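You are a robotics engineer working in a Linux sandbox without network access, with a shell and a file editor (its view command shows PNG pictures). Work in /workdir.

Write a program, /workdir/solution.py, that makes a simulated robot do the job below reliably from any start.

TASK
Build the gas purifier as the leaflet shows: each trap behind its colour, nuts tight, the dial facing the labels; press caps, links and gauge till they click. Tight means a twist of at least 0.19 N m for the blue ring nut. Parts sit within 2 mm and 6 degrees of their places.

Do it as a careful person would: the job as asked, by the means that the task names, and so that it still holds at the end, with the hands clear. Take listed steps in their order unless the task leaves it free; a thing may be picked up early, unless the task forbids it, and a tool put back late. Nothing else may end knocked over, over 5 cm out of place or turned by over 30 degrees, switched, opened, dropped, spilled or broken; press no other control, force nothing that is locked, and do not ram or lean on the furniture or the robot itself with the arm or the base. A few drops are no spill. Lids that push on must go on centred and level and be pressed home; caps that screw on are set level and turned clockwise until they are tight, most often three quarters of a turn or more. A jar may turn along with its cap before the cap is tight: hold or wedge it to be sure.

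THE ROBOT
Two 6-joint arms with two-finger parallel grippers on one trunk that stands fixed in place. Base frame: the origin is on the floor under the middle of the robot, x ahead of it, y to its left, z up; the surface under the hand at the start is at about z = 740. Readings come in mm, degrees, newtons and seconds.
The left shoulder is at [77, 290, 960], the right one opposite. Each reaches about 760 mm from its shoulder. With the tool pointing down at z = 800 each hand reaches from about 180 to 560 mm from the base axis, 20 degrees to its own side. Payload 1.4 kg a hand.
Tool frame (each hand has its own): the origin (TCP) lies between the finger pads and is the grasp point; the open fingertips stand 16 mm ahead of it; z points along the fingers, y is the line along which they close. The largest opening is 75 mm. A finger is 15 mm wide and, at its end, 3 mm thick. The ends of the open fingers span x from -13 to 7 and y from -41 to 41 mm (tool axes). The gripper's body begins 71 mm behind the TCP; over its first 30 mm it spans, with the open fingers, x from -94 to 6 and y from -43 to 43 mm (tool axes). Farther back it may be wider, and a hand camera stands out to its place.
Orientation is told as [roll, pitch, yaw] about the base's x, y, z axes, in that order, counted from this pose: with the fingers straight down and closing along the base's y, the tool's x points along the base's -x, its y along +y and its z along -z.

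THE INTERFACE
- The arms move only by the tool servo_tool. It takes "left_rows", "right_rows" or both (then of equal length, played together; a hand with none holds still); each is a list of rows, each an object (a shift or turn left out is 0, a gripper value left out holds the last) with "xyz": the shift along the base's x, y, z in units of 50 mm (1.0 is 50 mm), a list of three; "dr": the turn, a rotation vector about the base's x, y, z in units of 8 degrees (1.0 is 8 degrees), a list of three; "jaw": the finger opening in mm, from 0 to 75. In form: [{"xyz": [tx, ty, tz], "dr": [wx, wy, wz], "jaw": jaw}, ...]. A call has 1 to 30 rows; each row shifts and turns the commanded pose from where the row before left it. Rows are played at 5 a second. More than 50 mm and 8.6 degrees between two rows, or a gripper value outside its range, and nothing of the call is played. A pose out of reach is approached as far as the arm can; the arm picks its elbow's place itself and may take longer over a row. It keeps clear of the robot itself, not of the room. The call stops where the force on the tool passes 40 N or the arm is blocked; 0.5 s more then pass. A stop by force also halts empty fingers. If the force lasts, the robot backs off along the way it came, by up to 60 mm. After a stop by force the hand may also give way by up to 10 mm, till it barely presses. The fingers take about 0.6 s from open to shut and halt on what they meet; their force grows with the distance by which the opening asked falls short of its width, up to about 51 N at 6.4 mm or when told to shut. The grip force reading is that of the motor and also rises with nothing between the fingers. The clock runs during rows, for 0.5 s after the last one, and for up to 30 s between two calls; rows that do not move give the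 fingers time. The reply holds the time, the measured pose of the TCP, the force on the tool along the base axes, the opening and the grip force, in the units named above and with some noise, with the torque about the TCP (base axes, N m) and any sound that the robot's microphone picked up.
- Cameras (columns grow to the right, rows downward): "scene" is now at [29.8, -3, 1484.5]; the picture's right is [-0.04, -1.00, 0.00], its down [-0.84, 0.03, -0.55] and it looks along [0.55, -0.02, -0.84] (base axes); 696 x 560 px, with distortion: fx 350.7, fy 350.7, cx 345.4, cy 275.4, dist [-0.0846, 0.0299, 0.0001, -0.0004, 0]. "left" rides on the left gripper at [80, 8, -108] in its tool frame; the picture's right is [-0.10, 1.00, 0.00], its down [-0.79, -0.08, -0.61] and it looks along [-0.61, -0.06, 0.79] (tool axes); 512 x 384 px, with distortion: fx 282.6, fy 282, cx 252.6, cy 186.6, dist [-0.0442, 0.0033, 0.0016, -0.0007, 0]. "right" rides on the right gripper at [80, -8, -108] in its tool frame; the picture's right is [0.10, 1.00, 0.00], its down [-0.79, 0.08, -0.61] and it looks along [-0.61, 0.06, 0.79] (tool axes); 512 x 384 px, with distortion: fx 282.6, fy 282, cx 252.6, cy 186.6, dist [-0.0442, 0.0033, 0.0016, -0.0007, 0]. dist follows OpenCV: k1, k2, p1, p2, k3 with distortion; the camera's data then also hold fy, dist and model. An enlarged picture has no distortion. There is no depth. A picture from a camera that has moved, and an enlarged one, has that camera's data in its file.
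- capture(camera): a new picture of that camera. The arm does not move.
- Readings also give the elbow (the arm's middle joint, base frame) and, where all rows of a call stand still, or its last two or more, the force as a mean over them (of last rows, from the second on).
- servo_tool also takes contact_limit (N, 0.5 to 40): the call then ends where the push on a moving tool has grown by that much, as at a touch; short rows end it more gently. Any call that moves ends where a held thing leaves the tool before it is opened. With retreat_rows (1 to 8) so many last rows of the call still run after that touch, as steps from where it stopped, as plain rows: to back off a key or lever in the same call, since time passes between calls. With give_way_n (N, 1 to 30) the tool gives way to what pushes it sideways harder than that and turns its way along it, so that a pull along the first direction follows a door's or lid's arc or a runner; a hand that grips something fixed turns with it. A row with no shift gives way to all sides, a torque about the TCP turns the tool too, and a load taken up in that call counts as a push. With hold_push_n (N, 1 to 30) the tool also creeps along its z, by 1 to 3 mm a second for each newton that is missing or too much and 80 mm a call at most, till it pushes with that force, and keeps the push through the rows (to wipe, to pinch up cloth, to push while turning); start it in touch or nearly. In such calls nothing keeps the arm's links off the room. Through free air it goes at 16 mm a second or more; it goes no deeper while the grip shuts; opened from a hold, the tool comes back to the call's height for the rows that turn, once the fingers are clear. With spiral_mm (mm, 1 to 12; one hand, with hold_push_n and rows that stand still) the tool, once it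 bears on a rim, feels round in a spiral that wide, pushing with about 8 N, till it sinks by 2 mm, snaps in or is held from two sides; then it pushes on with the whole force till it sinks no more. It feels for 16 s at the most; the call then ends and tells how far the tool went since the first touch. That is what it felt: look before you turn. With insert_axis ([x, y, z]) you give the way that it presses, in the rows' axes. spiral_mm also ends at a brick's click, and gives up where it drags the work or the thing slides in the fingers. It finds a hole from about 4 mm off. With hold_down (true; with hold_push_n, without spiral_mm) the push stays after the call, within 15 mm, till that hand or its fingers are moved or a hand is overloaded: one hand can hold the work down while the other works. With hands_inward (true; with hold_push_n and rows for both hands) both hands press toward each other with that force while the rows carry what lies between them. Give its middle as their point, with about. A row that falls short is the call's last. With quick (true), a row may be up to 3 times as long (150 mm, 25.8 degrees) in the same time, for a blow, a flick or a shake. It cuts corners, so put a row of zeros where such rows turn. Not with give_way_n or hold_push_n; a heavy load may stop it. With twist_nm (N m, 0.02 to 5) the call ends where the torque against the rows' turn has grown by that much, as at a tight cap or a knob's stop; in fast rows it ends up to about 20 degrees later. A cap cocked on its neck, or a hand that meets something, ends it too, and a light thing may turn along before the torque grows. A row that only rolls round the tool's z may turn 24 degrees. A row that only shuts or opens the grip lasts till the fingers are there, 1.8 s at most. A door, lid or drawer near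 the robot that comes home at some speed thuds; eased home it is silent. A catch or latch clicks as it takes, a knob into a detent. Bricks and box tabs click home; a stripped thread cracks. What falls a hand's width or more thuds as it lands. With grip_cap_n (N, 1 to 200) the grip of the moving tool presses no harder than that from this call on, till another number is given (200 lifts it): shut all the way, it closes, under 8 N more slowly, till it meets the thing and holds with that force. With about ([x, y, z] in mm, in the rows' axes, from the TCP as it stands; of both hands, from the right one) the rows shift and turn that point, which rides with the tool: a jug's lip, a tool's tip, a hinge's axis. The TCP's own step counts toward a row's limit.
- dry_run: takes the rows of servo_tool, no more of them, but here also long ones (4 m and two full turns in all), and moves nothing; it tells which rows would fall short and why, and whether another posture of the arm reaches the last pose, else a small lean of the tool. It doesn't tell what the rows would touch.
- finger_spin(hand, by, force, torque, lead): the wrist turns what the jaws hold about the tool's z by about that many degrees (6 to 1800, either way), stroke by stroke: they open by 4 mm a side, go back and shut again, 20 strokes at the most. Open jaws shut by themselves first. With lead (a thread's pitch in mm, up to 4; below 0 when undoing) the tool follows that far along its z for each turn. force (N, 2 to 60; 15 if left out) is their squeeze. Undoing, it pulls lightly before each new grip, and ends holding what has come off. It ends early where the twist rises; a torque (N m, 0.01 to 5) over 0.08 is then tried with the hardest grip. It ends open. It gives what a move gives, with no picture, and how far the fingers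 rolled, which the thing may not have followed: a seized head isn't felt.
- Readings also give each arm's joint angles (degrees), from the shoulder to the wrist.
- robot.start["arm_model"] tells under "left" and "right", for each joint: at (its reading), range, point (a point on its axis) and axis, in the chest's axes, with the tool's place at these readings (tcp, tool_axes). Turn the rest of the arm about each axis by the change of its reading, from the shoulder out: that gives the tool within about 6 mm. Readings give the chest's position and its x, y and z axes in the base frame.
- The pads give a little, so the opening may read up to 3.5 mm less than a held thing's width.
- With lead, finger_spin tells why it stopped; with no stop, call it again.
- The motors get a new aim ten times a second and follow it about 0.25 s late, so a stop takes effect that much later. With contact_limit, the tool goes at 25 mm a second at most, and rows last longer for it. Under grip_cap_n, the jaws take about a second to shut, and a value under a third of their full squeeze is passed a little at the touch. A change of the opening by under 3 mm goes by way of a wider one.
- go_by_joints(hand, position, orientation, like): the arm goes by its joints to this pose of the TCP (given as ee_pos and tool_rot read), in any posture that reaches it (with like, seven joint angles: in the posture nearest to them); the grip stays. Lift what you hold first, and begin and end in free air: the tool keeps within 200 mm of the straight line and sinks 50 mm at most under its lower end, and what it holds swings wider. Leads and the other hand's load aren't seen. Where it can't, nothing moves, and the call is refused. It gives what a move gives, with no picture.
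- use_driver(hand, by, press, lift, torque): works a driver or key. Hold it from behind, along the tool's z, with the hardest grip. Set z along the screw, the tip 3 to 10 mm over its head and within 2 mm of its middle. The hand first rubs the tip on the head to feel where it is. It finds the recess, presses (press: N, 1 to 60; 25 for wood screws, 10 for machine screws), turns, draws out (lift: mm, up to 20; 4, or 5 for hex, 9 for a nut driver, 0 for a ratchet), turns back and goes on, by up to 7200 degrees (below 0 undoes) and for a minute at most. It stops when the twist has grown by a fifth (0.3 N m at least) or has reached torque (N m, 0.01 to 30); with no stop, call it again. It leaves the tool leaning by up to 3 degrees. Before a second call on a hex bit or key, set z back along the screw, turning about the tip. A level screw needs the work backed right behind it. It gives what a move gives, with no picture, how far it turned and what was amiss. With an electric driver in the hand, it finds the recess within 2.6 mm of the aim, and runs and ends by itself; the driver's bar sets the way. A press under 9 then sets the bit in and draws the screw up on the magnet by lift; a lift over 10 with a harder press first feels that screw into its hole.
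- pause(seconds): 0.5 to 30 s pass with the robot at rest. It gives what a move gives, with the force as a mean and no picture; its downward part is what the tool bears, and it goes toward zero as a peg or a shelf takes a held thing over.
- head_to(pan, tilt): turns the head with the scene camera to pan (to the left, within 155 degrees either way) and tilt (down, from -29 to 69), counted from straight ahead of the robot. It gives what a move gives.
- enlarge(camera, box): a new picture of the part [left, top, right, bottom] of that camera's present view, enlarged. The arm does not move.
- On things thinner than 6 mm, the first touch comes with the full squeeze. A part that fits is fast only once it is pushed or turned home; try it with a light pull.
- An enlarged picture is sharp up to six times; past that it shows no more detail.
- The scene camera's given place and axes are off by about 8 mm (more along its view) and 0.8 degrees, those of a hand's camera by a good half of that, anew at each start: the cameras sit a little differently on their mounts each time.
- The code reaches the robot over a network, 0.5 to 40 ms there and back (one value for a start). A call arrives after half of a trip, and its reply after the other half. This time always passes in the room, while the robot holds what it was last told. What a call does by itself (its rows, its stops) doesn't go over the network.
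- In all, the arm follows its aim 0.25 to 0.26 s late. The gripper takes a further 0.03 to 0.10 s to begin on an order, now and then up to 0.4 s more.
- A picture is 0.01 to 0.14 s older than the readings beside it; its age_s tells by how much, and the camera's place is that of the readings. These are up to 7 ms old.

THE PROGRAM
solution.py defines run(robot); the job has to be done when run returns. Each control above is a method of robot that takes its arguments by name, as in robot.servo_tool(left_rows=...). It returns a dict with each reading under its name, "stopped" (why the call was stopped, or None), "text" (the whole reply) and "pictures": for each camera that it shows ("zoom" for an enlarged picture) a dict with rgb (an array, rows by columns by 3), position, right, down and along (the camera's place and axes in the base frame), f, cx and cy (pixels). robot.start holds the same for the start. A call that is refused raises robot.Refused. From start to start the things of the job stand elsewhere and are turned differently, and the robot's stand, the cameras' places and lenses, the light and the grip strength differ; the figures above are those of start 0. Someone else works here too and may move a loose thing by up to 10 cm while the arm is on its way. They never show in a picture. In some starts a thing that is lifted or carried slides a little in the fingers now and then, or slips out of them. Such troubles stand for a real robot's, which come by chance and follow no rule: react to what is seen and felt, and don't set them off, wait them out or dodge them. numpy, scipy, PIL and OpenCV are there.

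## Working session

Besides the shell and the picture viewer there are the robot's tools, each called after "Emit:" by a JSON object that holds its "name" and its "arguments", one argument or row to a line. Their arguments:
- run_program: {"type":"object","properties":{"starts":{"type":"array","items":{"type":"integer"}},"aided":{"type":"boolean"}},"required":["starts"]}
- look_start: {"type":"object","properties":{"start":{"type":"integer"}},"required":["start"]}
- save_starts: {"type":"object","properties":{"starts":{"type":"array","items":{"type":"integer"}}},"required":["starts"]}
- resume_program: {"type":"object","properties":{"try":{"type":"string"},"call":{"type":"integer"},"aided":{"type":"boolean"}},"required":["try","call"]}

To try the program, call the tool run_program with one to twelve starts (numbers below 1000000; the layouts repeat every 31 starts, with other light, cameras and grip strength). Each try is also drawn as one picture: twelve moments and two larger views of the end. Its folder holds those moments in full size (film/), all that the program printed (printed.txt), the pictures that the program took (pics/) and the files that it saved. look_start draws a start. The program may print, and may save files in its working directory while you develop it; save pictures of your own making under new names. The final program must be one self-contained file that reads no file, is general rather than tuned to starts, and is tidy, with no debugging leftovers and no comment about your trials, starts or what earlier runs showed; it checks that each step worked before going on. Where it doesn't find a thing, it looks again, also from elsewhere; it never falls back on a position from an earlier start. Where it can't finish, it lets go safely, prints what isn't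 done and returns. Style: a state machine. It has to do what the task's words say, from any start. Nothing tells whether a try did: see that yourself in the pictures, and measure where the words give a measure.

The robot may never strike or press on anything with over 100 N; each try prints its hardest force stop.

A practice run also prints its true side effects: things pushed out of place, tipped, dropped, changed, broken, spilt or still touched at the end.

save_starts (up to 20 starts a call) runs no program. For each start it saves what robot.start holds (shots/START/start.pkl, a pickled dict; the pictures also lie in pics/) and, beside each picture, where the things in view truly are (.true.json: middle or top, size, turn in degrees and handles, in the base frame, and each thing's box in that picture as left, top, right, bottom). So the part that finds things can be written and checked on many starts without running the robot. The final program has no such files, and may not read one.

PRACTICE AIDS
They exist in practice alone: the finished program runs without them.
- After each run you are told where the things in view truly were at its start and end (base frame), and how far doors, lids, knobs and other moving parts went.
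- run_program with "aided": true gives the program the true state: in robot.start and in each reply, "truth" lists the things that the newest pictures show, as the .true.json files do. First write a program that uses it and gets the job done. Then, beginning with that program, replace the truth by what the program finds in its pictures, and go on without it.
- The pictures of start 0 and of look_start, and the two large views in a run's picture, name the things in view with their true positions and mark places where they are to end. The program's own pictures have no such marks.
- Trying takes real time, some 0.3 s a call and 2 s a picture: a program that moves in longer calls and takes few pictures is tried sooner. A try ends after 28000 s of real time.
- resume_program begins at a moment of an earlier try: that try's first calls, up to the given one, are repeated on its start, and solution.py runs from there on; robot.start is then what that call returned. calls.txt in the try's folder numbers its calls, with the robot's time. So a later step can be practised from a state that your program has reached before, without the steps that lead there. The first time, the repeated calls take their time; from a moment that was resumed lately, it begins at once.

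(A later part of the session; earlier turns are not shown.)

```bash
cd /workdir && cat src/60_*
```

```text
# ---------------------------------------------------------------- finding the things

STOCK = {SEAL: 3, **{trap: 1 for trap in TRAPS}, SLEEVE: 3, NUT: 3, CAP: 3, LINK: 2, GAUGE: 1}
CELL, REACH, SHARP_FOCUS = 3.0, 880.0, 1300.0


def best_of(things, count=1):
    return sorted(things, key=lambda thing: -thing.merit)[:count]


def grid(reach, step, rise=0.0):
    ticks = [step * np.arange(-(size // step), size // step + 1) for size in (reach, reach, rise)]
    return np.stack(np.meshgrid(*ticks), -1).reshape(-1, 3)


def top_down(view, mask, low, high, z, cell):
    """A mask of the view as seen from straight above a level: rows along x, columns along y."""
    xs, ys = (np.arange(low[i], high[i], cell) for i in range(2))
    points = np.stack(np.meshgrid(xs, ys, [z], indexing="ij"), -1)[:, :, 0]
    return cv2.remap(np.uint8(255) * (mask > 0), view.project(points).astype(np.float32), None, cv2.INTER_NEAREST)


def cover(mask, view, points, value, width=0):
    """Fills the outline of the points in a mask of the view."""
    if (carry(inverse(view.pose), points)[:, 2] > 20).all():
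        hull = cv2.convexHull(view.project(points).astype(np.int32))
        cv2.fillConvexPoly(mask, hull, value)
        cv2.polylines(mask, [hull], True, value, max(width, 1))


def paint_share(view, thing, screens):
    """The share of a thing's visible surface that has its colour, less that of the colour all round it."""
    shares = []
    for colour, points in thing.kind.shape.paints.items():
        points = carry(thing.pose, points)
        points = points[view.shows(points)]
        for shape, T in [thing.body, *screens, *view.screens]:
            points = points[~shape.hides(carry(inverse(T), points), carry(inverse(T), view.eye))]
        cols, rows = view.project(points).round().astype(int).T
        shares += [view.colours[colour][rows, cols]] * bool(len(points))
    if not shares:
        return 0.5
    share = np.average([np.mean(seen) for seen in shares], weights=[min(len(seen), 8) for seen in shares])
    hull = cv2.convexHull(view.project(thing.corners + 4 * unit(thing.corners - thing.middle)).astype(np.float32))[:, 0]
    halo = view.eye + view.rays(np.vstack([np.linspace(a, b, int(norm(b - a) / 2) + 1, endpoint=False)
                                           for a, b in zip(hull, np.roll(hull, 1, 0))]))
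    cols, rows = view.project(halo[view.shows(halo)]).round().astype(int).T
    return share * (1 - (not thing.kind.shape.clear) * 1.5 * view.colours[thing.kind.colour][rows, cols].sum() / len(halo))


class Scene:
    """Where the table, the plate, the boards and the parts are, as far as the cameras have shown it."""

    def __init__(self, link):
        self.link = link
        self.head, self.view, self.earlier, self.correction = None, None, None, np.eye(4)
        self.outline, self.low, self.high = np.zeros((4, 3)), np.zeros(2), np.zeros(2)
        self.plate, self.boards, self.furniture = None, [], []
        self.loose, self.held, self.fitted = [], [], []

    def things(self, *without):
        return [thing for thing in [self.plate, *self.boards, *self.loose, *self.fitted] if thing and thing not in without]

    def landmarks(self, *without):
        return [thing.body for thing in self.things(*without)]

    def screens(self, view, thing):
        """The bodies that may hide a thing."""
        ray = unit(thing.middle - view.eye)
        return [other.body for other in self.things(thing)
                if norm(np.cross(other.middle - view.eye, ray)) < other.kind.radius + thing.kind.radius]

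    def room(self, *without):
        floors = [slab(2000, 2000, 0, TABLE)] + [board.solids[0] for board in self.boards]
        return Room(floors, self.furniture + [solid for thing in self.things(*without)
                                              for solid in thing.solids[thing in self.boards:]])

    def missing(self):
        return [kind for kind, count in STOCK.items()
                if sum(thing.kind is kind for thing in self.things() + self.held) < count]

    def inside_table(self, point):
        return cv2.pointPolygonTest(self.outline[:, :2].astype(np.float32), point[:2], True)

    def floor(self, points):
        """The height of the table, board or plate below each point."""
        height = np.full(len(points), TABLE)
        for thing in self.things(*self.loose, *self.fitted):
            T, half_x, half_y, _, half_z = thing.solids[0]
            height[(np.abs(carry(inverse(T), points)[:, :2]) < (half_x - 2, half_y - 2)).all(1)] = T[2, 3] + half_z
        return height

    def settled(self, view, thing):
        """The thing's pose, moved along the line of sight till it rests on what is below it."""
        ray = thing.middle - view.eye
        steps = np.outer(np.arange(-30, 30.1, 0.5), ray / ray[2])
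        ends = thing.corners[np.argsort(thing.corners[:, 2])[:40]]
        points = np.vstack([ends, (ends + ends[::-1]) / 2]) + steps[:, None]
        floor = self.floor(points.reshape(-1, 3)).reshape(len(steps), -1)
        for board in self.boards[:thing.kind is SEAL]:
            for post, *_ in board.solids[1:]:
                floor[norm((thing.middle + steps - post[:3, 3])[:, :2], axis=1) < 12] = TABLE + SEAL_POST
        return shift(steps[np.argmax((points[..., 2] - floor).min(1) > -0.1)]) @ thing.pose

    # ---- recognising one thing

    def match(self, views, thing, lean=0.03):
        """Fits a thing's pose to the views, letting it lean by so many degrees, and notes its merit from 0 to 1."""
        screens = [self.screens(view, thing) for view in views]
        prior = belief((5, 5, 0.1 + 0.3 * lean * (len(views) > 1)), (lean, lean, 12))
        if thing.kind.round:
            prior = prior + belief(1e3, (1e3, 1e3, 0.5), thing.pose[:3, :3])
        for widths in ((4, 2), (1.5, 0.9)):
            sightings = [(view, *visible_edges(view, [thing.body], near)) for view, near in zip(views, screens)]
            fit = align(sightings, thing.middle, prior, widths=widths)
            thing.pose = fit.motion @ thing.pose
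            if thing.kind in STOCK and len(views) == 1:
                thing.pose = self.settled(views[0], thing)
        painted = np.mean([paint_share(view, thing, near) for view, near in zip(views, screens)])
        seen = np.sqrt(fit.count / (sum(len(visible_edges(view.whole, [thing.body])[0]) for view in views) + 10))
        thing.merit = fit.score * seen * (0.2 + 0.8 * painted) * thing.likelihood
        return thing

    def guesses(self, views, kind, poses, shifts):
        """A thing for each pose, with the shift that suits it best; the likeliest first."""
        found = []
        for T in poses:
            votes = np.zeros(len(shifts))
            for view in views:
                points, tangents = visible_edges(view.whole, [(kind.shape, T)])
                if len(points) > 20:
                    tinted = view.tinted(kind.colour, carry(T, kind.shape.paints[kind.colour][::2]), shifts)
                    votes += view.votes(points, tangents, shifts) * (0.3 + tinted ** 2)
            found.append(Thing(kind, shift(shifts[votes.argmax()]) @ T, votes.max()))
        return best_of(found, len(found))

    def recognise(self, views, kind, spots, count):
        """The best fitting things of a kind near spots of the first view."""
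        view, postures = views[0], kind.postures(7)
        anchor, reach = kind.middle, 40 if kind is SLEEVE else 0.6 * kind.radius
        if kind is PLATE:
            anchor, reach = np.array([*KNOB, 44]), 8
        if kind in BOARDS:
            postures, reach = [spin(EZ, angle * DEG) for angle in np.arange(-4.5, 5, 1.5)], 60
        crowds = []
        for spot in spots:
            poses = []
            for T in postures:
                height = carry(T, anchor)[2] - (kind in STOCK) * carry(T, kind.corners)[:, 2].min()
                floor = self.floor(view.on_level([spot], TABLE + 4 + height))[0]
                poses.append(shift(view.on_level(spot, floor + height) - carry(T, anchor)) @ T)
            crowd = self.guesses(views, kind, poses, grid(reach, 2.5))
            crowds.append(crowd[:5] + [thing for thing in crowd[5:] if thing.upright][:1])
        crowds = sorted(crowds, key=lambda crowd: -crowd[0].merit)[:count]
        crowds = [[thing for thing in crowd if thing.merit >= 0.65 * abs(crowd[0].merit)] for crowd in crowds]
        return [best for crowd in crowds
                for best in best_of([self.match(views, thing) for thing in crowd])]

    def leaning(self, views, thing):
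        """The thing, or one that fits clearly better because it leans on something."""
        kind, tried = thing.kind, [copy(thing)]
        shifts = grid(7.5, 2.5, 12.5 * (len(views) > 1))
        ray = thing.middle - views[0].eye
        shifts[:, :2] += shifts[:, 2:] * ray[:2] / ray[2]
        flip = about(kind.middle, turn(np.pi * (EY if kind.round else EZ)))
        for base in [thing.pose, thing.pose @ flip][:1 if kind in (SEAL, LINK) else 2]:
            tried += self.guesses(views, kind, [base @ tilt for tilt in kind.tilts()], shifts)[:3]
        return best_of([self.match(views, other, 10) for other in tried] + [thing])[0]

    # ---- searching a picture

    def spots(self, view, mask, size, count):
        """The places where a mask is densest over the table, on the scale of so many mm."""
        above = top_down(view, mask, self.low, (REACH, self.high[1]), TABLE, CELL)
        top = np.zeros_like(above)
        feet = [rectangle(*T[:2, 3], half_x, half_y, TABLE) for T, half_x, half_y, *_ in self.furniture]
        for corners in [self.outline] + feet:
            cells = ((corners[:, :2] - self.low) / CELL)[:, ::-1].astype(np.int32)
            cv2.fillConvexPoly(top, cells, 255 * (corners is self.outline))
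        above &= cv2.erode(top, np.ones((7, 7)), borderValue=0)
        above = cv2.GaussianBlur(above.astype(np.float32), (0, 0), size / CELL, borderType=cv2.BORDER_CONSTANT)
        rows, cols = np.nonzero((above == cv2.dilate(above, np.ones((9, 9)))) & (above > 8))
        order = np.argsort(-above[rows, cols])[:count]
        return view.project(np.c_[self.low + CELL * np.c_[rows, cols][order], np.full(len(order), TABLE)])

    def unexplained(self, view, changed):
        """The part of a picture that shows no known thing, nor the edge of a board or of the table."""
        free = np.full(view.rgb.shape[:2], 255, np.uint8)
        width = int(3 * view.f / (view.eye[2] - TABLE))

        def trace(points, tangents, thickness):
            ends = np.stack([view.project(points + side * 3 * tangents) for side in (-1, 1)], 1)
            cv2.polylines(free, ends.astype(np.int32), False, 0, thickness)

        rim = Shape()
        rim.loop(self.outline, 6)
        trace(*visible_edges(view, [(rim, np.eye(4))]), 3 * width)
        for board in self.boards:
            trace(*visible_edges(view, [board.body]), width)
            cover(free, view, carry(board.pose, rectangle(-117, 0, 6, 45, BOARD_TOP)), 0, width)
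        for T, half_x, half_y, rounding, half_z in self.furniture + self.plate.solids:
            size = np.array([half_x + rounding, half_y + rounding, half_z])
            cover(free, view, carry(T, block(-size, size)), 0, width)
        free |= changed
        pixels = np.argwhere(free[4::8, 4::8])[:, ::-1] * 8 + 4
        for shape, T in view.screens:
            ends = carry(inverse(T), view.eye + 2000 * view.rays(pixels))
            for col, row in pixels[shape.hides(ends, carry(inverse(T), view.eye), 2)]:
                free[row - 4:row + 4, col - 4:col + 4] = 0
        for thing in self.loose + self.fitted:
            if thing.kind.shape.clear:
                trace(*visible_edges(view, [thing.body]), width)
            else:
                cover(free, view, thing.corners, 0, width)
        return free

    def plausible(self, thing):
        """Whether a thing would be over the table and not inside another."""
        core = np.c_[carry(thing.pose, np.outer((0.4, 1, 1.6), thing.kind.middle)), np.full(3, 0.2 * thing.kind.middle[2])]
        return self.inside_table(thing.middle) > -5 and clearance(core, self.room(thing, *self.boards).solids) > -1

    def search(self, whole, changed=0):
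        """Adds the parts that a picture shows and that are not known yet, the plainest ones first."""
        for least in (0.42, 0.3, 0.18):
            if not self.missing():
                break
            view, found = whole.only(self.unexplained(whole, changed)), []
            for kind in self.missing():
                spots = self.spots(view, view.colours[kind.colour] * view.free, 8, 2 * STOCK[kind] + 6)
                if kind.shape.clear:
                    edgy = cv2.resize(cv2.inRange(norm(view.field, axis=2), 0.12, 9), view.size)
                    grey = (view.colours["clear"] > view.colours["black"]) * view.free
                    for board in self.boards:
                        cover(grey, view, board.corners, 0)
                    spots = np.vstack([self.spots(view, edgy, 14, 26), self.spots(view, grey, 14, 8)])
                found += self.recognise([view], kind, spots, STOCK[kind] + (7 if kind.shape.clear else 2))
            found = [self.leaning([view], thing) if 0.6 * least < thing.merit < 0.55 and not thing.kind.shape.clear
                     else thing for thing in found]
            for thing in best_of(found, len(found)):
                if thing.merit > least and thing.kind in self.missing() and self.plausible(thing):
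                    self.loose.append(thing)

    def find_table(self, view):
        low, cell = np.array([60.0, -900]), 2.0
        above = top_down(view, view.colours["table"], low, (1300, 900), TABLE, cell)
        above = cv2.morphologyEx(above, cv2.MORPH_OPEN, np.ones((8, 8)))
        _, labels, stats, _ = cv2.connectedComponentsWithStats(cv2.morphologyEx(above, cv2.MORPH_CLOSE, np.ones((31, 31))))
        if len(stats) < 2:
            raise Setback("no table in view")
        cells = np.argwhere(labels == 1 + stats[1:, cv2.CC_STAT_AREA].argmax())
        corners = low + cell * cv2.boxPoints(cv2.minAreaRect(cells))
        self.outline = np.c_[corners, np.full(4, TABLE)]
        self.low, self.high = corners.min(0), corners.max(0)

    def find_furniture(self, view):
        """Fences off the big things that stand at the back of the table, from their feet on."""
        cell, strip = 4.0, 8
        other = 255 - top_down(view, view.colours["table"], self.low, self.high, TABLE, cell)
        for thing in self.things():
            outline = view.on_level(view.project(thing.corners), TABLE)[:, :2]
            hull = cv2.convexHull(((outline - self.low) / cell)[:, ::-1].astype(np.int32))
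            cv2.fillConvexPoly(other, hull, 0)
        other = cv2.morphologyEx(cv2.medianBlur(other, 13), cv2.MORPH_OPEN, np.ones((21, 21)), borderValue=0)
        self.furniture = []
        for first in range(0, other.shape[1], strip):
            rows = np.flatnonzero(other[:, first:first + strip].any(1))
            if len(rows):
                x, y = self.low + cell * np.array([rows[0], first + strip / 2])
                self.furniture.append(slab(200, cell * strip / 2, TABLE, TABLE + 300, shift(x + 198, y, 0)))

    def find_plate(self, view):
        """The plate's pose, found from its red knob."""
        bare = copy(self)
        bare.plate, bare.boards, bare.fitted = None, [], []
        for plate in best_of(bare.recognise([view], PLATE, self.spots(view, view.colours["red"], 6, 8), 2)):
            if plate.merit > 0.22:
                return plate.pose
        raise Setback("the plate is not in view")

    def find_boards(self, view):
        light = view.colours["light"].astype(np.uint8)
        cover(light, view, self.plate.corners, 0)
        found = [self.recognise([view], kind, self.spots(view, light, 60, 5), 4) for kind in BOARDS]
        pairs = [[a, b] for a in found[0] for b in found[1] if norm(a.middle - b.middle) > 225]
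        self.boards = max(pairs, key=lambda pair: pair[0].merit + pair[1].merit, default=[])

    def level(self, view):
        """Corrects the head camera's height and tilt, so that the plate and the boards lie flat on the table."""
        information, pull = belief((0.01, 0.01, 12), (1, 1, 0.001)), np.zeros(6)
        for thing in self.things():
            fit = align([(view, *visible_edges(view, [thing.body]))], thing.middle, belief(20, 2), widths=(4, 2, 1, 1))
            weight = np.linalg.inv(np.linalg.inv(fit.information)[2:5, 2:5] + np.diag([0.7, 0.1 * DEG, 0.1 * DEG]) ** 2)
            rates = np.eye(6)
            rates[:3, 3:] = np.cross(np.eye(3), thing.middle - view.eye).T
            information += rates[2:5].T @ weight @ rates[2:5]
            pull -= rates[2:5].T @ weight @ screw_of(fit.motion, thing.middle)[2:5]
            thing.pose = fit.motion @ thing.pose
        motion = screw(np.linalg.solve(information, pull), view.eye)
        for thing in self.things():
            T = motion @ thing.pose
            thing.pose = shift(*T[:2, 3], TABLE) @ spin(EZ, heading(T[:, 0]))
        view.pose, self.correction = motion @ view.pose, motion @ self.correction

    # ---- the head camera

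    def photograph(self, screens=()):
        """Takes a sharp picture of the table, put together from enlarged parts."""
        head, scale = self.head, SHARP_FOCUS / self.head.f
        area = head.project(block((*self.low, TABLE), (REACH, self.high[1], TABLE + 70))).clip(0, head.size - 1)
        first, span = area.min(0), np.ptp(area, axis=0)
        counts = np.ceil(span * scale / (0.85 * head.size))
        middles = first + span * (np.argwhere(np.ones(counts.astype(int))) + 0.5) / counts
        tiles = [self.link.zoom("scene", head.pose, [head.eye + 100 * ray], scale) for ray in head.rays(middles)]
        width, height = (span * scale).astype(int) // 2 * 2
        right, down, along, position = head.given[:3].T
        cx, cy = (head.centre - first) * scale
        self.view = view = View(dict(rgb=np.zeros((height, width, 3), np.uint8), f=SHARP_FOCUS, cx=cx, cy=cy,
                                     right=right, down=down, along=along, position=position))
        for tile in [head] + tiles:
            warp = view.lens @ view.given[:3, :3].T @ tile.given[:3, :3] @ np.linalg.inv(tile.lens)
            cv2.warpPerspective(tile.rgb, warp, (width, height), view.rgb, cv2.INTER_CUBIC, cv2.BORDER_TRANSPARENT)
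        view.pose, view.screens = head.pose, list(screens)
        return view

    def survey(self):
        """Finds the table and all that is big on it."""
        self.link.call("head_to", pan=0, tilt=58)
        self.head, self.correction = self.link.zoom("scene", np.eye(4), [EZ], 1), np.eye(4)
        self.plate, self.boards, self.furniture = None, [], []
        self.find_table(self.head)
        view = self.photograph()
        self.plate = Thing(PLATE, self.find_plate(view))
        self.level(view)
        self.find_boards(view)
        self.level(view)
        self.head.pose = self.correction @ self.head.given
        self.find_table(self.head)
        self.find_furniture(self.head)

    def update(self, screens):
        """Looks whether all is still where it was, and searches for what is not."""
        view, plate = self.photograph(screens), self.plate
        before = plate.pose
        plate.pose = self.guesses([view], PLATE, [before], grid(30, 2))[0].pose
        if self.match([view], plate).merit < 0.27:
            plate.pose = before
            plate.pose = self.find_plate(view)
        for thing in self.fitted:
            thing.pose = plate.pose @ inverse(before) @ thing.pose
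        if min((self.match([view], board).merit for board in self.boards), default=0) < 0.15:
            self.boards = []
            self.find_boards(view)
        self.loose = [thing for thing in self.loose if self.still_there(view, thing)]
        small = cv2.blur(view.rgb, (5, 5))[::2, ::2]
        changed = cv2.absdiff(small, small if self.earlier is None else self.earlier).max(2) > 14
        changed = cv2.morphologyEx(np.uint8(255) * changed, cv2.MORPH_OPEN, np.ones((3, 3)))
        self.search(view, cv2.resize(cv2.dilate(changed, np.ones((11, 11))), view.size, interpolation=cv2.INTER_NEAREST))
        if self.earlier is None or not self.missing():
            self.earlier = small.copy()

    def still_there(self, view, thing):
        """Checks a loose thing against a new picture and follows a small move; a hidden one counts as there."""
        seen = [len(visible_edges(view, [thing.body], screens)[0]) for screens in (self.screens(view, thing), ())]
        if seen[0] < max(0.4 * seen[1], 40):
            return True
        before, pixel = thing.pose, view.project(thing.middle)
        self.match([view], thing)
        if norm(view.project(thing.middle) - pixel) < 2 and not thing.upright:
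            thing.pose = before
        return thing.merit > 0.2

    # ---- a hand's camera

    def reconsider(self, view, thing):
        """Settles how a thing lies, from the head's picture and a hand's together."""
        views = [self.view, view]
        self.loose.remove(thing)
        found = self.recognise(views, thing.kind, [self.view.project(thing.middle)], 1) + [self.match(views, copy(thing))]
        best = self.leaning(views, best_of(found)[0])
        self.loose.append(thing)
        thing.pose = min((best.pose @ T for T in thing.kind.turns), key=lambda T: norm(T[:3, :3] - thing.pose[:3, :3]))
        thing.merit = best.merit
```

```bash
cd /workdir && cat src/70_* dev/hook.py mk L
```

```text
# ---------------------------------------------------------------- choosing what to do

HOVER, PICK_SPARE, PLACE_SPARE = 22.0, 16.0, 10.0
REGRASP, EASY = 1.5, 3.7


@dataclass(eq=False)
class Job:
    """A place on the plate to fill. Heights count from the seat: where the part enters, is caught and is let go."""
    kind: Kind
    seat: np.ndarray
    entry: float
    caught: float
    release: float = 0.0
    thing: Thing = None
    done: bool = False
    turned: float = 0.0

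    @property
    def clicks(self):
        return self.kind in (CAP, LINK, GAUGE)


def leaflet():
    """The steps of the leaflet in their order, each with its jobs."""
    def on_sockets(kinds, z, *heights):
        return [Job(kind, shift(*socket, z), *heights) for kind, socket in zip(kinds, SOCKETS)]

    return [on_sockets([SEAL] * 3, 28, 10, 10, 9), on_sockets(TRAPS, 33, 6, 3), on_sockets([SLEEVE] * 3, 38, 85, 80, 2),
            on_sockets([NUT] * 3, 32, 82, 76, 20), on_sockets([CAP] * 3, 119, 9, 5),
            [Job(LINK, shift(x, PORTS[0][1], 22), 10, 6) for x in (-42, 42)], [Job(GAUGE, shift(*PORTS[0], 22), 10, 6)]]


@dataclass
class Move:
    """An arm takes a thing with a grasp and brings it to a goal: its job's seat, or a free place if there is no job.

    With a stroke, it turns the thing at its goal instead, by that angle at a time."""
    cost: float
    arm: Arm
    thing: Thing
    grasp: int
    tool: np.ndarray
    goal: np.ndarray
    job: Job
    stroke: float = 0.0


def cheapest(options):
    return min((option for option in options if option and option.cost < np.inf), key=lambda option: option.cost,
               default=None)


class Planner:
    def __init__(self, scene, arms):
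        self.scene, self.arms = scene, arms
        self.grudges, self.carried = {}, None

    def grudge(self, kind, deed):
        """Extra costs, by arm and grasp, of what has been tried in vain."""
        return self.grudges.setdefault((kind, deed), np.zeros((len(self.arms), len(kind.grasps))))

    def holds(self, room, kind, T, rise, spare):
        costs, tools = zip(*(room.holds(arm, kind, T, rise, spare) for arm in self.arms))
        return np.array(costs), np.array(tools)

    def seatings(self, room, job, plate):
        """The cost of fitting a part with each arm and grasp, and the part's pose at its seat."""
        up = shift(0, 0, job.release)
        costs, tools = self.holds(room, job.kind, up @ plate @ job.seat, job.entry + HOVER - job.release, PLACE_SPARE)
        return costs + self.grudge(job.kind, "fit"), inverse(up) @ tools @ np.linalg.inv(job.kind.grasps)

    def lift(self, thing):
        """How far a thing has to rise to come free of all round it."""
        heights = np.arange(35, 125, 10)
        balls = np.c_[thing.corners, np.zeros(len(thing.corners))] + np.outer(heights, np.r_[EZ, 0])[:, None]
        under = [solid for other in self.scene.fitted if norm((other.middle - thing.middle)[:2]) < 15 for solid in other.solids]
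        return heights[np.argmax(clearance(balls, under) > 15)]

    def picks(self, thing, room=None):
        """The cost of taking a thing with each arm and grasp, and the tool's pose for it.

        The hand may stay a little high, and a narrow grasp may come askew, since it draws the thing straight."""
        if self.carried:
            costs = np.full((len(self.arms), len(thing.kind.grasps)), np.inf)
            if thing is self.carried.thing:
                costs[self.arms.index(self.carried.arm), self.carried.grasp] = 0
            return costs, np.broadcast_to(self.carried.tool, costs.shape + (4, 4))
        kind, room, rise = thing.kind, room or self.scene.room(thing), self.lift(thing) + 10
        liberties = [(np.eye(4), 0.0), (shift(0, 0, 2), 1.0)]
        if not kind.round:
            liberties += [(about(thing.middle, turn(angle * DEG * EZ)), np.where(kind.widths < 25, abs(angle) / 8, np.inf))
                          for angle in (-26, -13, 13, 26)]
        costs, tools = map(np.array, zip(*(self.holds(room, kind, motion @ thing.pose, rise, PICK_SPARE)
                                           for motion, _ in liberties)))
        costs = np.array([cost + extra for cost, (_, extra) in zip(costs, liberties)])
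        best = costs.argmin(0), *np.indices(costs.shape[1:])
        return costs[best] + self.grudge(kind, "take"), tools[best]

    def tighten(self, job, room=None, plate=None):
        """The best way to turn a nut at its seat."""
        room, plate = room or self.scene.room(job.thing), self.scene.plate.pose if plate is None else plate
        count, step, T = 72, 5 * DEG, shift(0, 0, -3) @ plate @ job.seat
        tools = np.array([shift(T[:3, 3]) @ spin(EZ, -i * step) for i in range(count)])[:, None] @ NUT.grasps
        options = []
        for arm, grudge in zip(self.arms, self.grudge(NUT, "turn")):
            worst = costs = room.costs(arm, tools, NUT.widths + PLACE_SPARE, 10) + grudge
            for length in range(1, 19):
                worst = np.maximum(worst, np.roll(costs, -length, 0))
                first, grasp = np.unravel_index(worst.argmin(), worst.shape)
                options.append(Move(worst.min() + 3 * np.log(18 / length), arm, job.thing, grasp, tools[first, grasp], T,
                                    job, length * step))
        return cheapest(option for option in options if option.stroke > 12 * DEG)

    def free_places(self, thing, rests, fence, each):
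        """Poses in which a thing can be set down with room round it, near the middle and near each arm."""
        scene, kind = self.scene, thing.kind
        spots = grid(480, 20) + (400, 0, TABLE)
        spots = spots[[scene.inside_table(spot) > kind.radius + 25 and spot[0] < 680 for spot in spots]]
        rim = [scene.floor(spots + step) for step in grid(kind.radius + 5, kind.radius + 5)]
        spots[:, 2] = rim[0]
        room = clearance(np.c_[spots + 20 * EZ, np.full(len(spots), kind.radius)][:, None], scene.room(thing).solids + fence)
        good = (np.ptp(rim, axis=0) == 0) & (room > 14)
        spots, cramped = spots[good], 3 * (40 - room[good])
        poses = []
        for wish in [(400, 0), (400, 250), (400, -250), (400, 0)] * each * bool(len(spots)):
            spot = spots[np.argmin(norm(spots[:, :2] - wish, axis=1) + cramped)]
            cramped = cramped + 500 * (norm(spots - spot, axis=1) < 70)
            for rest in rests:
                turns = 1 if kind.round and abs(rest[2, 2]) > 0.99 else 8
                foot = shift(spot - np.r_[carry(rest, kind.middle)[:2], carry(rest, kind.corners)[:, 2].min()])
                poses += [about(spot, turn(2 * np.pi * i / turns * EZ)) @ foot @ rest for i in range(turns)]
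        return poses

    def stopovers(self, thing, rests, fence=(), each=2):
        """The costs of setting a thing down at free places with each arm and grasp, and its poses there."""
        room, poses = self.scene.room(thing), self.free_places(thing, rests, list(fence), each)
        if not poses:
            raise Setback(f"there is no free place for the {thing.kind.name}")
        up = shift(0, 0, 1.5)
        costs, tools = map(np.array, zip(*(self.holds(room, thing.kind, up @ T, 45, PICK_SPARE + 4) for T in poses)))
        return costs, inverse(up) @ tools @ np.linalg.inv(thing.kind.grasps)

    def move(self, thing, picks, costs, goals, job):
        """The cheapest move, given the costs and goals by place, arm and grasp."""
        total = picks[0] + costs
        place, arm, grasp = np.unravel_index(total.argmin(), total.shape)
        return Move(total.min(), self.arms[arm], thing, grasp, picks[1][arm, grasp], goals[place, arm, grasp], job)

    def fit(self, job):
        """The next move toward a job: straight to its seat, or to a place where the part is taken anew."""
        scene, options = self.scene, []
        for thing in [self.carried.thing] if self.carried else scene.loose:
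            if thing.kind is job.kind:
                picks, (costs, goals) = self.picks(thing), self.seatings(scene.room(thing), job, scene.plate.pose)
                options.append((self.move(thing, picks, 3 * costs[None], goals[None], job), picks, 3 * costs))
        best = cheapest(option[0] for option in options)
        for rests, each, rounds in (job.kind.rests[:1], 2, 1), (job.kind.rests[:3], 1, 1), (job.kind.rests[:3], 1, 2):
            for direct, picks, onward in sorted(options, key=lambda option: option[1][0].min()):
                if picks[0].min() + onward.min() + REGRASP + 1 < (best.cost if best else np.inf):
                    costs, goals = self.stopovers(direct.thing, rests, each=each)
                    for _ in range(rounds):
                        via = costs + (costs + onward).min((1, 2), keepdims=True) + REGRASP
                        onward = via.min(0)
                    best = cheapest([best, self.move(direct.thing, picks, via, goals, None)])
            if best:
                return best
        return None

    def aside(self, thing, fence):
        """A move that takes a thing out of fenced-off solids."""
        rests = thing.kind.rests[:1 if thing.upright else 2]
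        return cheapest([self.move(thing, self.picks(thing), *self.stopovers(thing, rests, fence, 1), None)])

    def unblock(self, job):
        """A move that takes away what keeps the hands from a job's seat or from its part."""
        scene = self.scene
        wanted = [thing for thing in scene.loose if thing.kind is job.kind
                  and self.picks(thing, scene.room(*scene.loose))[0].min() < np.inf]
        blocked = [thing.middle for thing in wanted]
        if self.seatings(scene.room(), job, scene.plate.pose)[0].min() == np.inf or job.thing:
            blocked, wanted = [(scene.plate.pose @ job.seat)[:3, 3]], []
        for spot in blocked:
            for thing in sorted(scene.loose, key=lambda thing: norm(thing.middle - spot) - thing.kind.radius):
                if 1 < norm(thing.middle - spot) < 170:
                    move = self.aside(thing, [drum(170, -200, 200, shift(spot))])
                    if move:
                        return move
        return None

    def room_ahead(self, plate, kind, seat=None):
        """The room without loose parts once the purifier on a plate is built up to a kind, but for one seat."""
        solids = self.scene.furniture + Thing(PLATE, plate).solids
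        for step in leaflet():
            solids += [solid for job in step if not np.array_equal(job.seat, seat)
                       for solid in Thing(job.kind, plate @ job.seat).solids]
            if any(job.kind is kind for job in step):
                return Room(self.scene.room().floors, solids)

    def hardship(self, plate, limit):
        """The cost of the hardest job with the plate at a pose; the count ends once it passes the limit."""
        worst = 0.0
        for job in reversed(sum(leaflet(), [])):
            if job.kind in (NUT, LINK, GAUGE) and worst < limit:
                room = self.room_ahead(plate, job.kind, job.seat)
                worst = max(worst, self.seatings(room, job, plate)[0].min())
                if job.kind is NUT:
                    strokes = self.tighten(job, room, plate)
                    worst = max(worst, strokes.cost / 2 if strokes else np.inf)
        return worst

    def plate_goal(self):
        """The nearest pose to which the plate can slide so that every job is in easy reach; None if it may stay."""
        scene, plate = self.scene, self.scene.plate
        least, goal = self.hardship(plate.pose, 99), None
        rim = np.vstack([np.linspace(a, b, 12) for a, b in pairwise(rectangle(0, 0, 135, 68, 4)[[0, 1, 2, 3, 0]])]
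                        + [rectangle(0, -30, 151, 7, 12)])
        fixed, ways = scene.furniture + [board.solids[0] for board in scene.boards], []
        for step in grid(150, 30) if least > 1.2 * EASY else ():
            for angle in np.radians([0, -15, 15, -30, 30]) if step[0] <= 0 else ():
                end = screw(np.r_[step, 0, 0, angle], plate.middle) @ plate.pose
                balls = np.insert(carry_all(self.slide(end)[1:], rim).reshape(-1, 3), 3, 0, 1)
                if (abs(angle) * 170 < norm(step) and clearance(balls, fixed) > 4
                        and min(map(scene.inside_table, carry(end, rim[::6]))) > 10):
                    crowd = sum(clearance(balls, thing.solids) < 20 for thing in scene.loose)
                    ways.append((norm(step) + 150 * abs(angle) + 40 * crowd, end))
        for _, end in sorted(ways, key=lambda way: way[0]):
            hardship = self.hardship(end, min(least, 99)) if least > EASY else least
            if hardship < least - 0.2:
                least, goal = hardship, end
        return goal

    def slide(self, goal):
        """The plate's poses on its way to a goal."""
        plate = self.scene.plate
        step = screw_of(goal @ inverse(plate.pose), plate.middle)
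        return np.array([screw(share * step, plate.middle) @ plate.pose for share in np.linspace(0, 1, 6)])

    def drag(self, goal):
        """The next move toward sliding the plate: first what is in its way is taken aside."""
        scene, way = self.scene, self.slide(goal)
        fence = [slab(175, 95, 0, 150, T) for T in way]
        socket = Thing(SOCKET, scene.plate.pose @ shift(*SOCKETS[1], 0))
        room = scene.room(scene.plate)
        tools = socket.pose @ SOCKET.turns[:, None] @ SOCKET.grasps
        options = []
        for arm in self.arms:
            costs = Room([scene.plate.solids[0]], scene.plate.solids[1:]).costs(arm, tools, SOCKET.widths + PICK_SPARE, 45)
            costs += np.max([room.costs(arm, T @ inverse(way[0]) @ tools, WIDEST, 45) for T in way], 0)
            best = np.unravel_index(costs.argmin(), costs.shape)
            options.append(Move(costs[best], arm, socket, best[1], tools[best], goal, None))
        for thing in sorted(scene.loose, key=lambda thing: norm(thing.middle - socket.middle)):
            if clearance(np.insert(thing.corners, 3, 0, 1), fence) < 0:
                return self.aside(thing, fence)
        return cheapest(options)

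    def fetch_early(self):
        """A move that brings out a part which the purifier would later stand in the way of."""
        scene = self.scene
        for thing in scene.loose:
            later = self.picks(thing, self.room_ahead(scene.plate.pose, thing.kind))[0].min()
            if later > 5 and later > self.picks(thing)[0].min() + 1:
                move = self.aside(thing, [slab(175, 105, 0, 150, scene.plate.pose)])
                if move:
                    return move
        return None


# ======== development hooks (not part of the final program)
import pickle,time,traceback,resource,sys,os
np.set_printoptions(precision=1,suppress=True,linewidth=200)
_f=open('log.txt','w');_N=dict(calls=0,pic=0,state='',fit=None,sight=None)
def log(*a): print(*[f'{x:.2f}' if isinstance(x,(float,np.floating)) else x for x in a],file=_f,flush=True)
def sd(d): return f'{d[:3]}{d[3:]/DEG}'
def pitch_of(T): return int(round(np.arccos(np.clip(-T[2,2],-1,1))/DEG))
def tilt_of(T): return int(round(np.arccos(np.clip(T[2,2],-1,1))/DEG))
def shot(v,pts,tag,k=1.5):
    im=cv2.resize(v.rgb,None,fx=k,fy=k,interpolation=cv2.INTER_CUBIC)
    for u,w in np.clip((v.project(pts)+.5)*k-.5,-99,9999): cv2.circle(im,(int(u*16),int(w*16)),9,(255,255,0),-1,cv2.LINE_AA,4)
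    _N['pic']+=1;os.makedirs('v',exist_ok=True);cv2.imwrite(f'v/{_N["pic"]:03d}_{_N["state"]}_{tag}.jpg',im[...,::-1],[1,85]);return f'#{_N["pic"]}'
def patch(cls):
    def deco(fn):
        old=getattr(cls,fn.__name__);setattr(cls,fn.__name__,lambda *a,**k:fn(old,*a,**k))
    return deco
@patch(Link)
def call(old,s,name,**k):
    _N['calls']+=1;r=old(s,name,**k)
    for l in r['text'].splitlines():
        if l.startswith('heard'): log('  !',l)
    if r['stopped']: log('  ! STOP',r['stopped'])
    for a in('left','right'):
        F=norm(r.get(a+'_ft_force',[0]))
        if F>16 and name=='servo_tool' and a+'_rows' in k and _N['state'] not in('press','slide'): log('  ! force',a,r[a+'_ft_force'])
    return r
_seek=seek
def seek(sightings,pivot,prior,count=3):
    f=_seek(sightings,pivot,prior,count);who=sys._getframe(1).f_code.co_name;v,P,_=sightings[0];P=carry(f.motion,P)
    if who=='absorb' and sys._getframe(3).f_code.co_name=='miss' and f.score>.4: _N['fit']=f'fix{f.score:.2f}/{f.count}';return f
    n=shot(v,P,who);txt=f'{n} {who} {f.score:.2f}/{f.count} {sd(screw_of(f.motion,pivot))}'
    if who=='see_load' and sys._getframe(2).f_code.co_name=='miss': _N['fit']=f'{_N["fit"]} {n} load{f.score:.2f}/{f.count}'
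    else: log('  ',txt)
    return f
def true_of(b,T,kind):
    c=carry(T,kind.middle);tr=b.link.readings.get('truth',[]);ts=[t for t in tr if all(w in t['name'] for w in kind.name.split()) and ('cap' in t['name'])==(kind is CAP)];p=[t for t in tr if 'plate' in t['name']]
    if not ts or not p: return ''
    M=b.scene.plate.pose@inverse(pose(turn(EZ*p[0]['yaw']*DEG),p[0]['centre'][:2]+[740]));t=min(ts,key=lambda t:norm(carry(M,t['centre'])-c));return f'true{carry(M,t["centre"])-c}{t["tilt"]}'
@patch(Builder)
def miss(old,b):
    d=old(b);log('   miss',sd(d),_N['fit'],'F',b.move.arm.reading('ft_force'),true_of(b,b.load.pose,b.load.kind));return d
@patch(Builder)
def note(old,b,state,e): log('SETBACK',state.name,e);return old(b,state,e)
@patch(Scene)
def update(old,s,screens):
    was=list(s.loose);P=s.plate.pose;old(s,screens);d=screw_of(s.plate.pose@inverse(P),s.plate.middle)
    ch=[f'-{t.kind.name}({t.merit:.2f})' for t in was if t not in s.loose]+[f'+{t.kind.name}{t.middle.round()}/{tilt_of(t.pose)}({t.merit:.2f})' for t in s.loose if t not in was]
    log('   plate',s.plate.merit,sd(d) if norm(d[:3])>1 or abs(d[5])>.01 else '',*ch,'MISSING'*bool(s.missing()),*[k.name for k in s.missing()],shot(s.view,visible_edges(s.view,s.landmarks())[0],'head',1))
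@patch(Scene)
def reconsider(old,s,v,t):
    a=f'{t.middle}/{tilt_of(t.pose)}({t.merit:.2f})';old(s,v,t);log('   reconsider',a,f'{t.middle}/{tilt_of(t.pose)}({t.merit:.2f})',shot(v,visible_edges(v,[t.body])[0],'recon'))
def _ids(link): return {**{k:v for k,v in globals().items() if isinstance(v,(type,Kind))},**{f'T{i}':k for i,k in enumerate([*TRAPS,*BOARDS])},'link':link}
def save(b):
    ids={id(v):k for k,v in _ids(b.link).items()};v,b.scene.view=b.scene.view,None;os.makedirs('s',exist_ok=True)
    for k in('tensor','field','colours'): b.scene.head.__dict__.pop(k,0)
    class P(pickle.Pickler):
        def persistent_id(s,o): return ids.get(id(o))
    with open(f's/{_N["calls"]}.pkl','wb') as f: P(f).dump((b,_N['state']))
    b.scene.view=v
def restore(path,link):
    ids=_ids(link)
    class U(pickle.Unpickler):
        def persistent_load(s,k): return ids[k]
    return U(open(path,'rb')).load()
def _wrap(name):
    old=getattr(Builder,name)
    def new(b):
        _N['state']=name;log(name.upper(),f'c{_N["calls"]} t{b.link.readings["time"]:.0f}')
        if name in('look','carry'): save(b)
        if name=='choose' and STOP(b): return State.END
        r=old(b);m=b.move
        if name=='choose' and r in(State.APPROACH,State.CARRY,State.TIGHTEN): log('MOVE',m.thing.kind.name,m.arm.side,f'cost{m.cost:.1f} g{m.grasp}',m.thing.middle.round(),f'p{pitch_of(m.tool)}>{pitch_of(m.goal@m.thing.kind.grasps[m.grasp])}','seat' if m.job else 'table',m.goal[:3,3].round(),f'stroke{m.stroke/DEG:.0f}'*bool(m.stroke))
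        if name=='grasp': log('   gap',m.arm.gap)
        if name=='tighten': log('   turned',m.job.turned/DEG,true_of(b,m.thing.pose,NUT))
        if name=='calibrate': log('  ',*[a.offsets/DEG for a in b.arms])
        return r
    setattr(Builder,name,new)
for _s in State:
    if _s is not State.END: _wrap(_s.name.lower())
STOP=lambda b:False
RESUME=None
def run(robot):
    cv2.setNumThreads(1)
    try:
        if RESUME:
            robot.start['pictures']={c:robot.capture(camera=c)['pictures'][c] for c in('left','right','scene')}
            b,st=restore(RESUME,Link(robot));_N['calls']=int(RESUME.split('/')[-1][:-4])+3;b.run(State[st.upper()])
        else: Builder(robot).run()
    except Exception: log('CRASH',traceback.format_exc()[-900:])
    log('END cpu',time.process_time(),'MB',resource.getrusage(0).ru_maxrss//1024)
#!/bin/sh
# mk [extra python line]: dev build; "mk final": clean build
cd /workdir; if [ "$1" = final ]; then cat src/[0-9]*.py > solution.py; else (cat src/[0-9]*.py dev/hook.py; echo "$1") > solution.py; fi; python3 -m py_compile solution.py
#!/bin/sh
cat $(ls -d /workdir/runs/*$1 | tail -1)/log.txt | sed "s/  */ /g;s/\[ /[/g;s/ \]/]/g;s/array//g;s/'true', //g;s/np.float64//g;s/ ,/,/g"
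```

```bash
cd /workdir && ./L | wc && ./L | grep -E "MOVE|SETBACK|!|END|turned|CRASH|MISSING|reconsider" | cut -c1-220; ls runs/029_start9; du -sh runs/029_start9
```

```text
    696    5506   34256
MOVE seal left cost6.7 g5 [417. 350. 757.] p8>8 seat [508. 29. 768.] 
SETBACK INSERT the seal does not go in
MOVE seal left cost8.1 g5 [511. 30. 781.] p8>8 seat [508. 29. 768.] 
MOVE seal left cost6.8 g4 [416. 274. 757.] p0>0 seat [424. 25. 768.] 
SETBACK INSERT the seal does not go in
MOVE seal left cost8.2 g4 [425. 27. 781.] p0>0 seat [425. 25. 768.] 
SETBACK INSERT the seal does not go in
MOVE seal left cost7.9 g4 [423. 28. 783.] p0>0 table [340. 300. 740.] 
 ! STOP stopped in row 18 (left hand): the held thing left the tool; the commanded pose is now the measured one
SETBACK CARRY stopped in row 18 (left hand): the held thing left the tool; the commanded pose is now the measured one
MOVE seal left cost7.2 g5 [344. 294. 742.] p8>8 seat [424. 25. 768.] 
MOVE seal left cost7.5 g3 [418. 426. 757.] p15>15 seat [341. 21. 768.] 
SETBACK INSERT the seal does not go in
MOVE seal left cost8.7 g3 [332. 32. 784.] p15>15 seat [341. 21. 768.] 
SETBACK INSERT the seal does not go in
MOVE seal left cost8.0 g3 [339. 26. 784.] p15>15 table [340. 300. 740.] 
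MOVE seal left cost6.4 g4 [343. 300. 742.] p0>0 seat [340. 22. 768.] 
MOVE orange trap left cost0.6 g11 [495. 273. 793.] p16>16 seat [508. 29. 773.] 
MOVE green trap left cost0.0 g9 [478. 449. 793.] p1>0 seat [424. 25. 773.] 
MOVE black trap left cost0.0 g9 [496. 349. 793.] p0>0 seat [340. 22. 773.] 
MOVE sleeve left cost3.4 g12 [621. 149. 785.] p24>24 seat [508. 29. 778.] 
MOVE sleeve left cost2.4 g10 [331. 217. 785.] p8>8 seat [424. 25. 778.] 
MOVE sleeve left cost1.9 g10 [368. 506. 785.] p8>8 seat [340. 22. 778.] 
MOVE nut left cost4.6 g14 [414. -183. 757.] p38>38 seat [508. 29. 772.] 
 ! STOP stopped in row 12 (left hand): the held thing left the tool; the commanded pose is now the measured one
SETBACK CARRY stopped in row 12 (left hand): the held thing left the tool; the commanded pose is now the measured one
MOVE nut left cost3.7 g11 [440. -124. 753.] p20>16 seat [508. 29. 772.] 
 reconsider [439.7 -123.6 753.]/9(0.57) [439.7 -123.3 753.3]/10(0.61) #191
MOVE nut left cost5.3 g6 [508. 29. 781.] p38>38 seat [508. 29. 769.] stroke25
 turned 1551.00 true[0.8 0.6 -0.4]0
MOVE nut right cost3.5 g11 [413. -258. 757.] p16>16 seat [424. 25. 772.] 
MOVE nut right cost7.0 g17 [424. 25. 781.] p54>54 seat [424. 25. 769.] stroke35
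 turned 1125.00 true[0.6 -0.1 -0.2]0
MOVE nut right cost2.5 g9 [412. -334. 757.] p0>0 seat [340. 21. 772.] 
MOVE nut left cost2.9 g7 [340. 21. 781.] p28>28 seat [340. 21. 769.] stroke80
 turned 1106.00 true[0.5 -0.7 -0.]0
MOVE cap left cost2.9 g12 [305. -210. 747.] p24>24 seat [508. 29. 859.] 
 ! heard: snap
MOVE cap right cost2.0 g11 [534. -409. 747.] p16>16 seat [424. 25. 859.] 
 ! heard: snap
MOVE cap right cost3.9 g13 [651. -281. 747.] p31>31 seat [340. 21. 860.] 
SETBACK INSERT the cap does not go in
MOVE cap right cost3.5 g13 [341. 23. 873.] p31>31 table [320. 240. 740.] 
MOVE cap left cost1.4 g9 [319. 237. 747.] p0>0 seat [340. 21. 860.] 
 ! heard: snap
MOVE link right cost4.2 g40 [378. -85. 760.] p2>0 table [340. -100. 740.] 
MOVE link left cost2.7 g38 [338. -102. 760.] p20>20 seat [463. 83. 763.] 
 ! STOP stopped in row 1 (left hand): the held thing left the tool; the commanded pose is now the measured one
SETBACK CARRY stopped in row 1 (left hand): the held thing left the tool; the commanded pose is now the measured one
MOVE link right cost6.5 g45 [634. -170. 760.] p25>25 table [380. 200. 740.] 
MOVE link left cost3.2 g45 [364. 166. 760.] p25>25 seat [463. 83. 763.] 
 ! heard: snap
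MOVE link right cost17.0 g2 [348. -122. 747.] p14>5 table [360. -100. 748.] 
 reconsider [348.4 -121.6 747.4]/104(0.37) [348.6 -122.2 746.8]/107(0.32) #306
MOVE link right cost9.2 g5 [338. -100. 746.] p47>48 table [460. -180. 748.] 
 reconsider [337.8 -100.4 746.4]/95(0.41) [336.6 -100.3 746.6]/96(0.38) #314
MOVE link left cost3.6 g38 [459. -181. 768.] p20>20 seat [379. 79. 763.] 
 ! heard: snap
MOVE gauge right cost4.4 g33 [342. -295. 771.] p8>8 table [320. -100. 740.] 
MOVE gauge left cost2.8 g150 [319. -102. 771.] p24>24 seat [529. 86. 763.] 
 ! heard: snap
END cpu 77.70 MB 210
calls.txt
film
film.png
log.txt
pics
printed.txt
s
solution.py
v
407M	runs/029_start9
```

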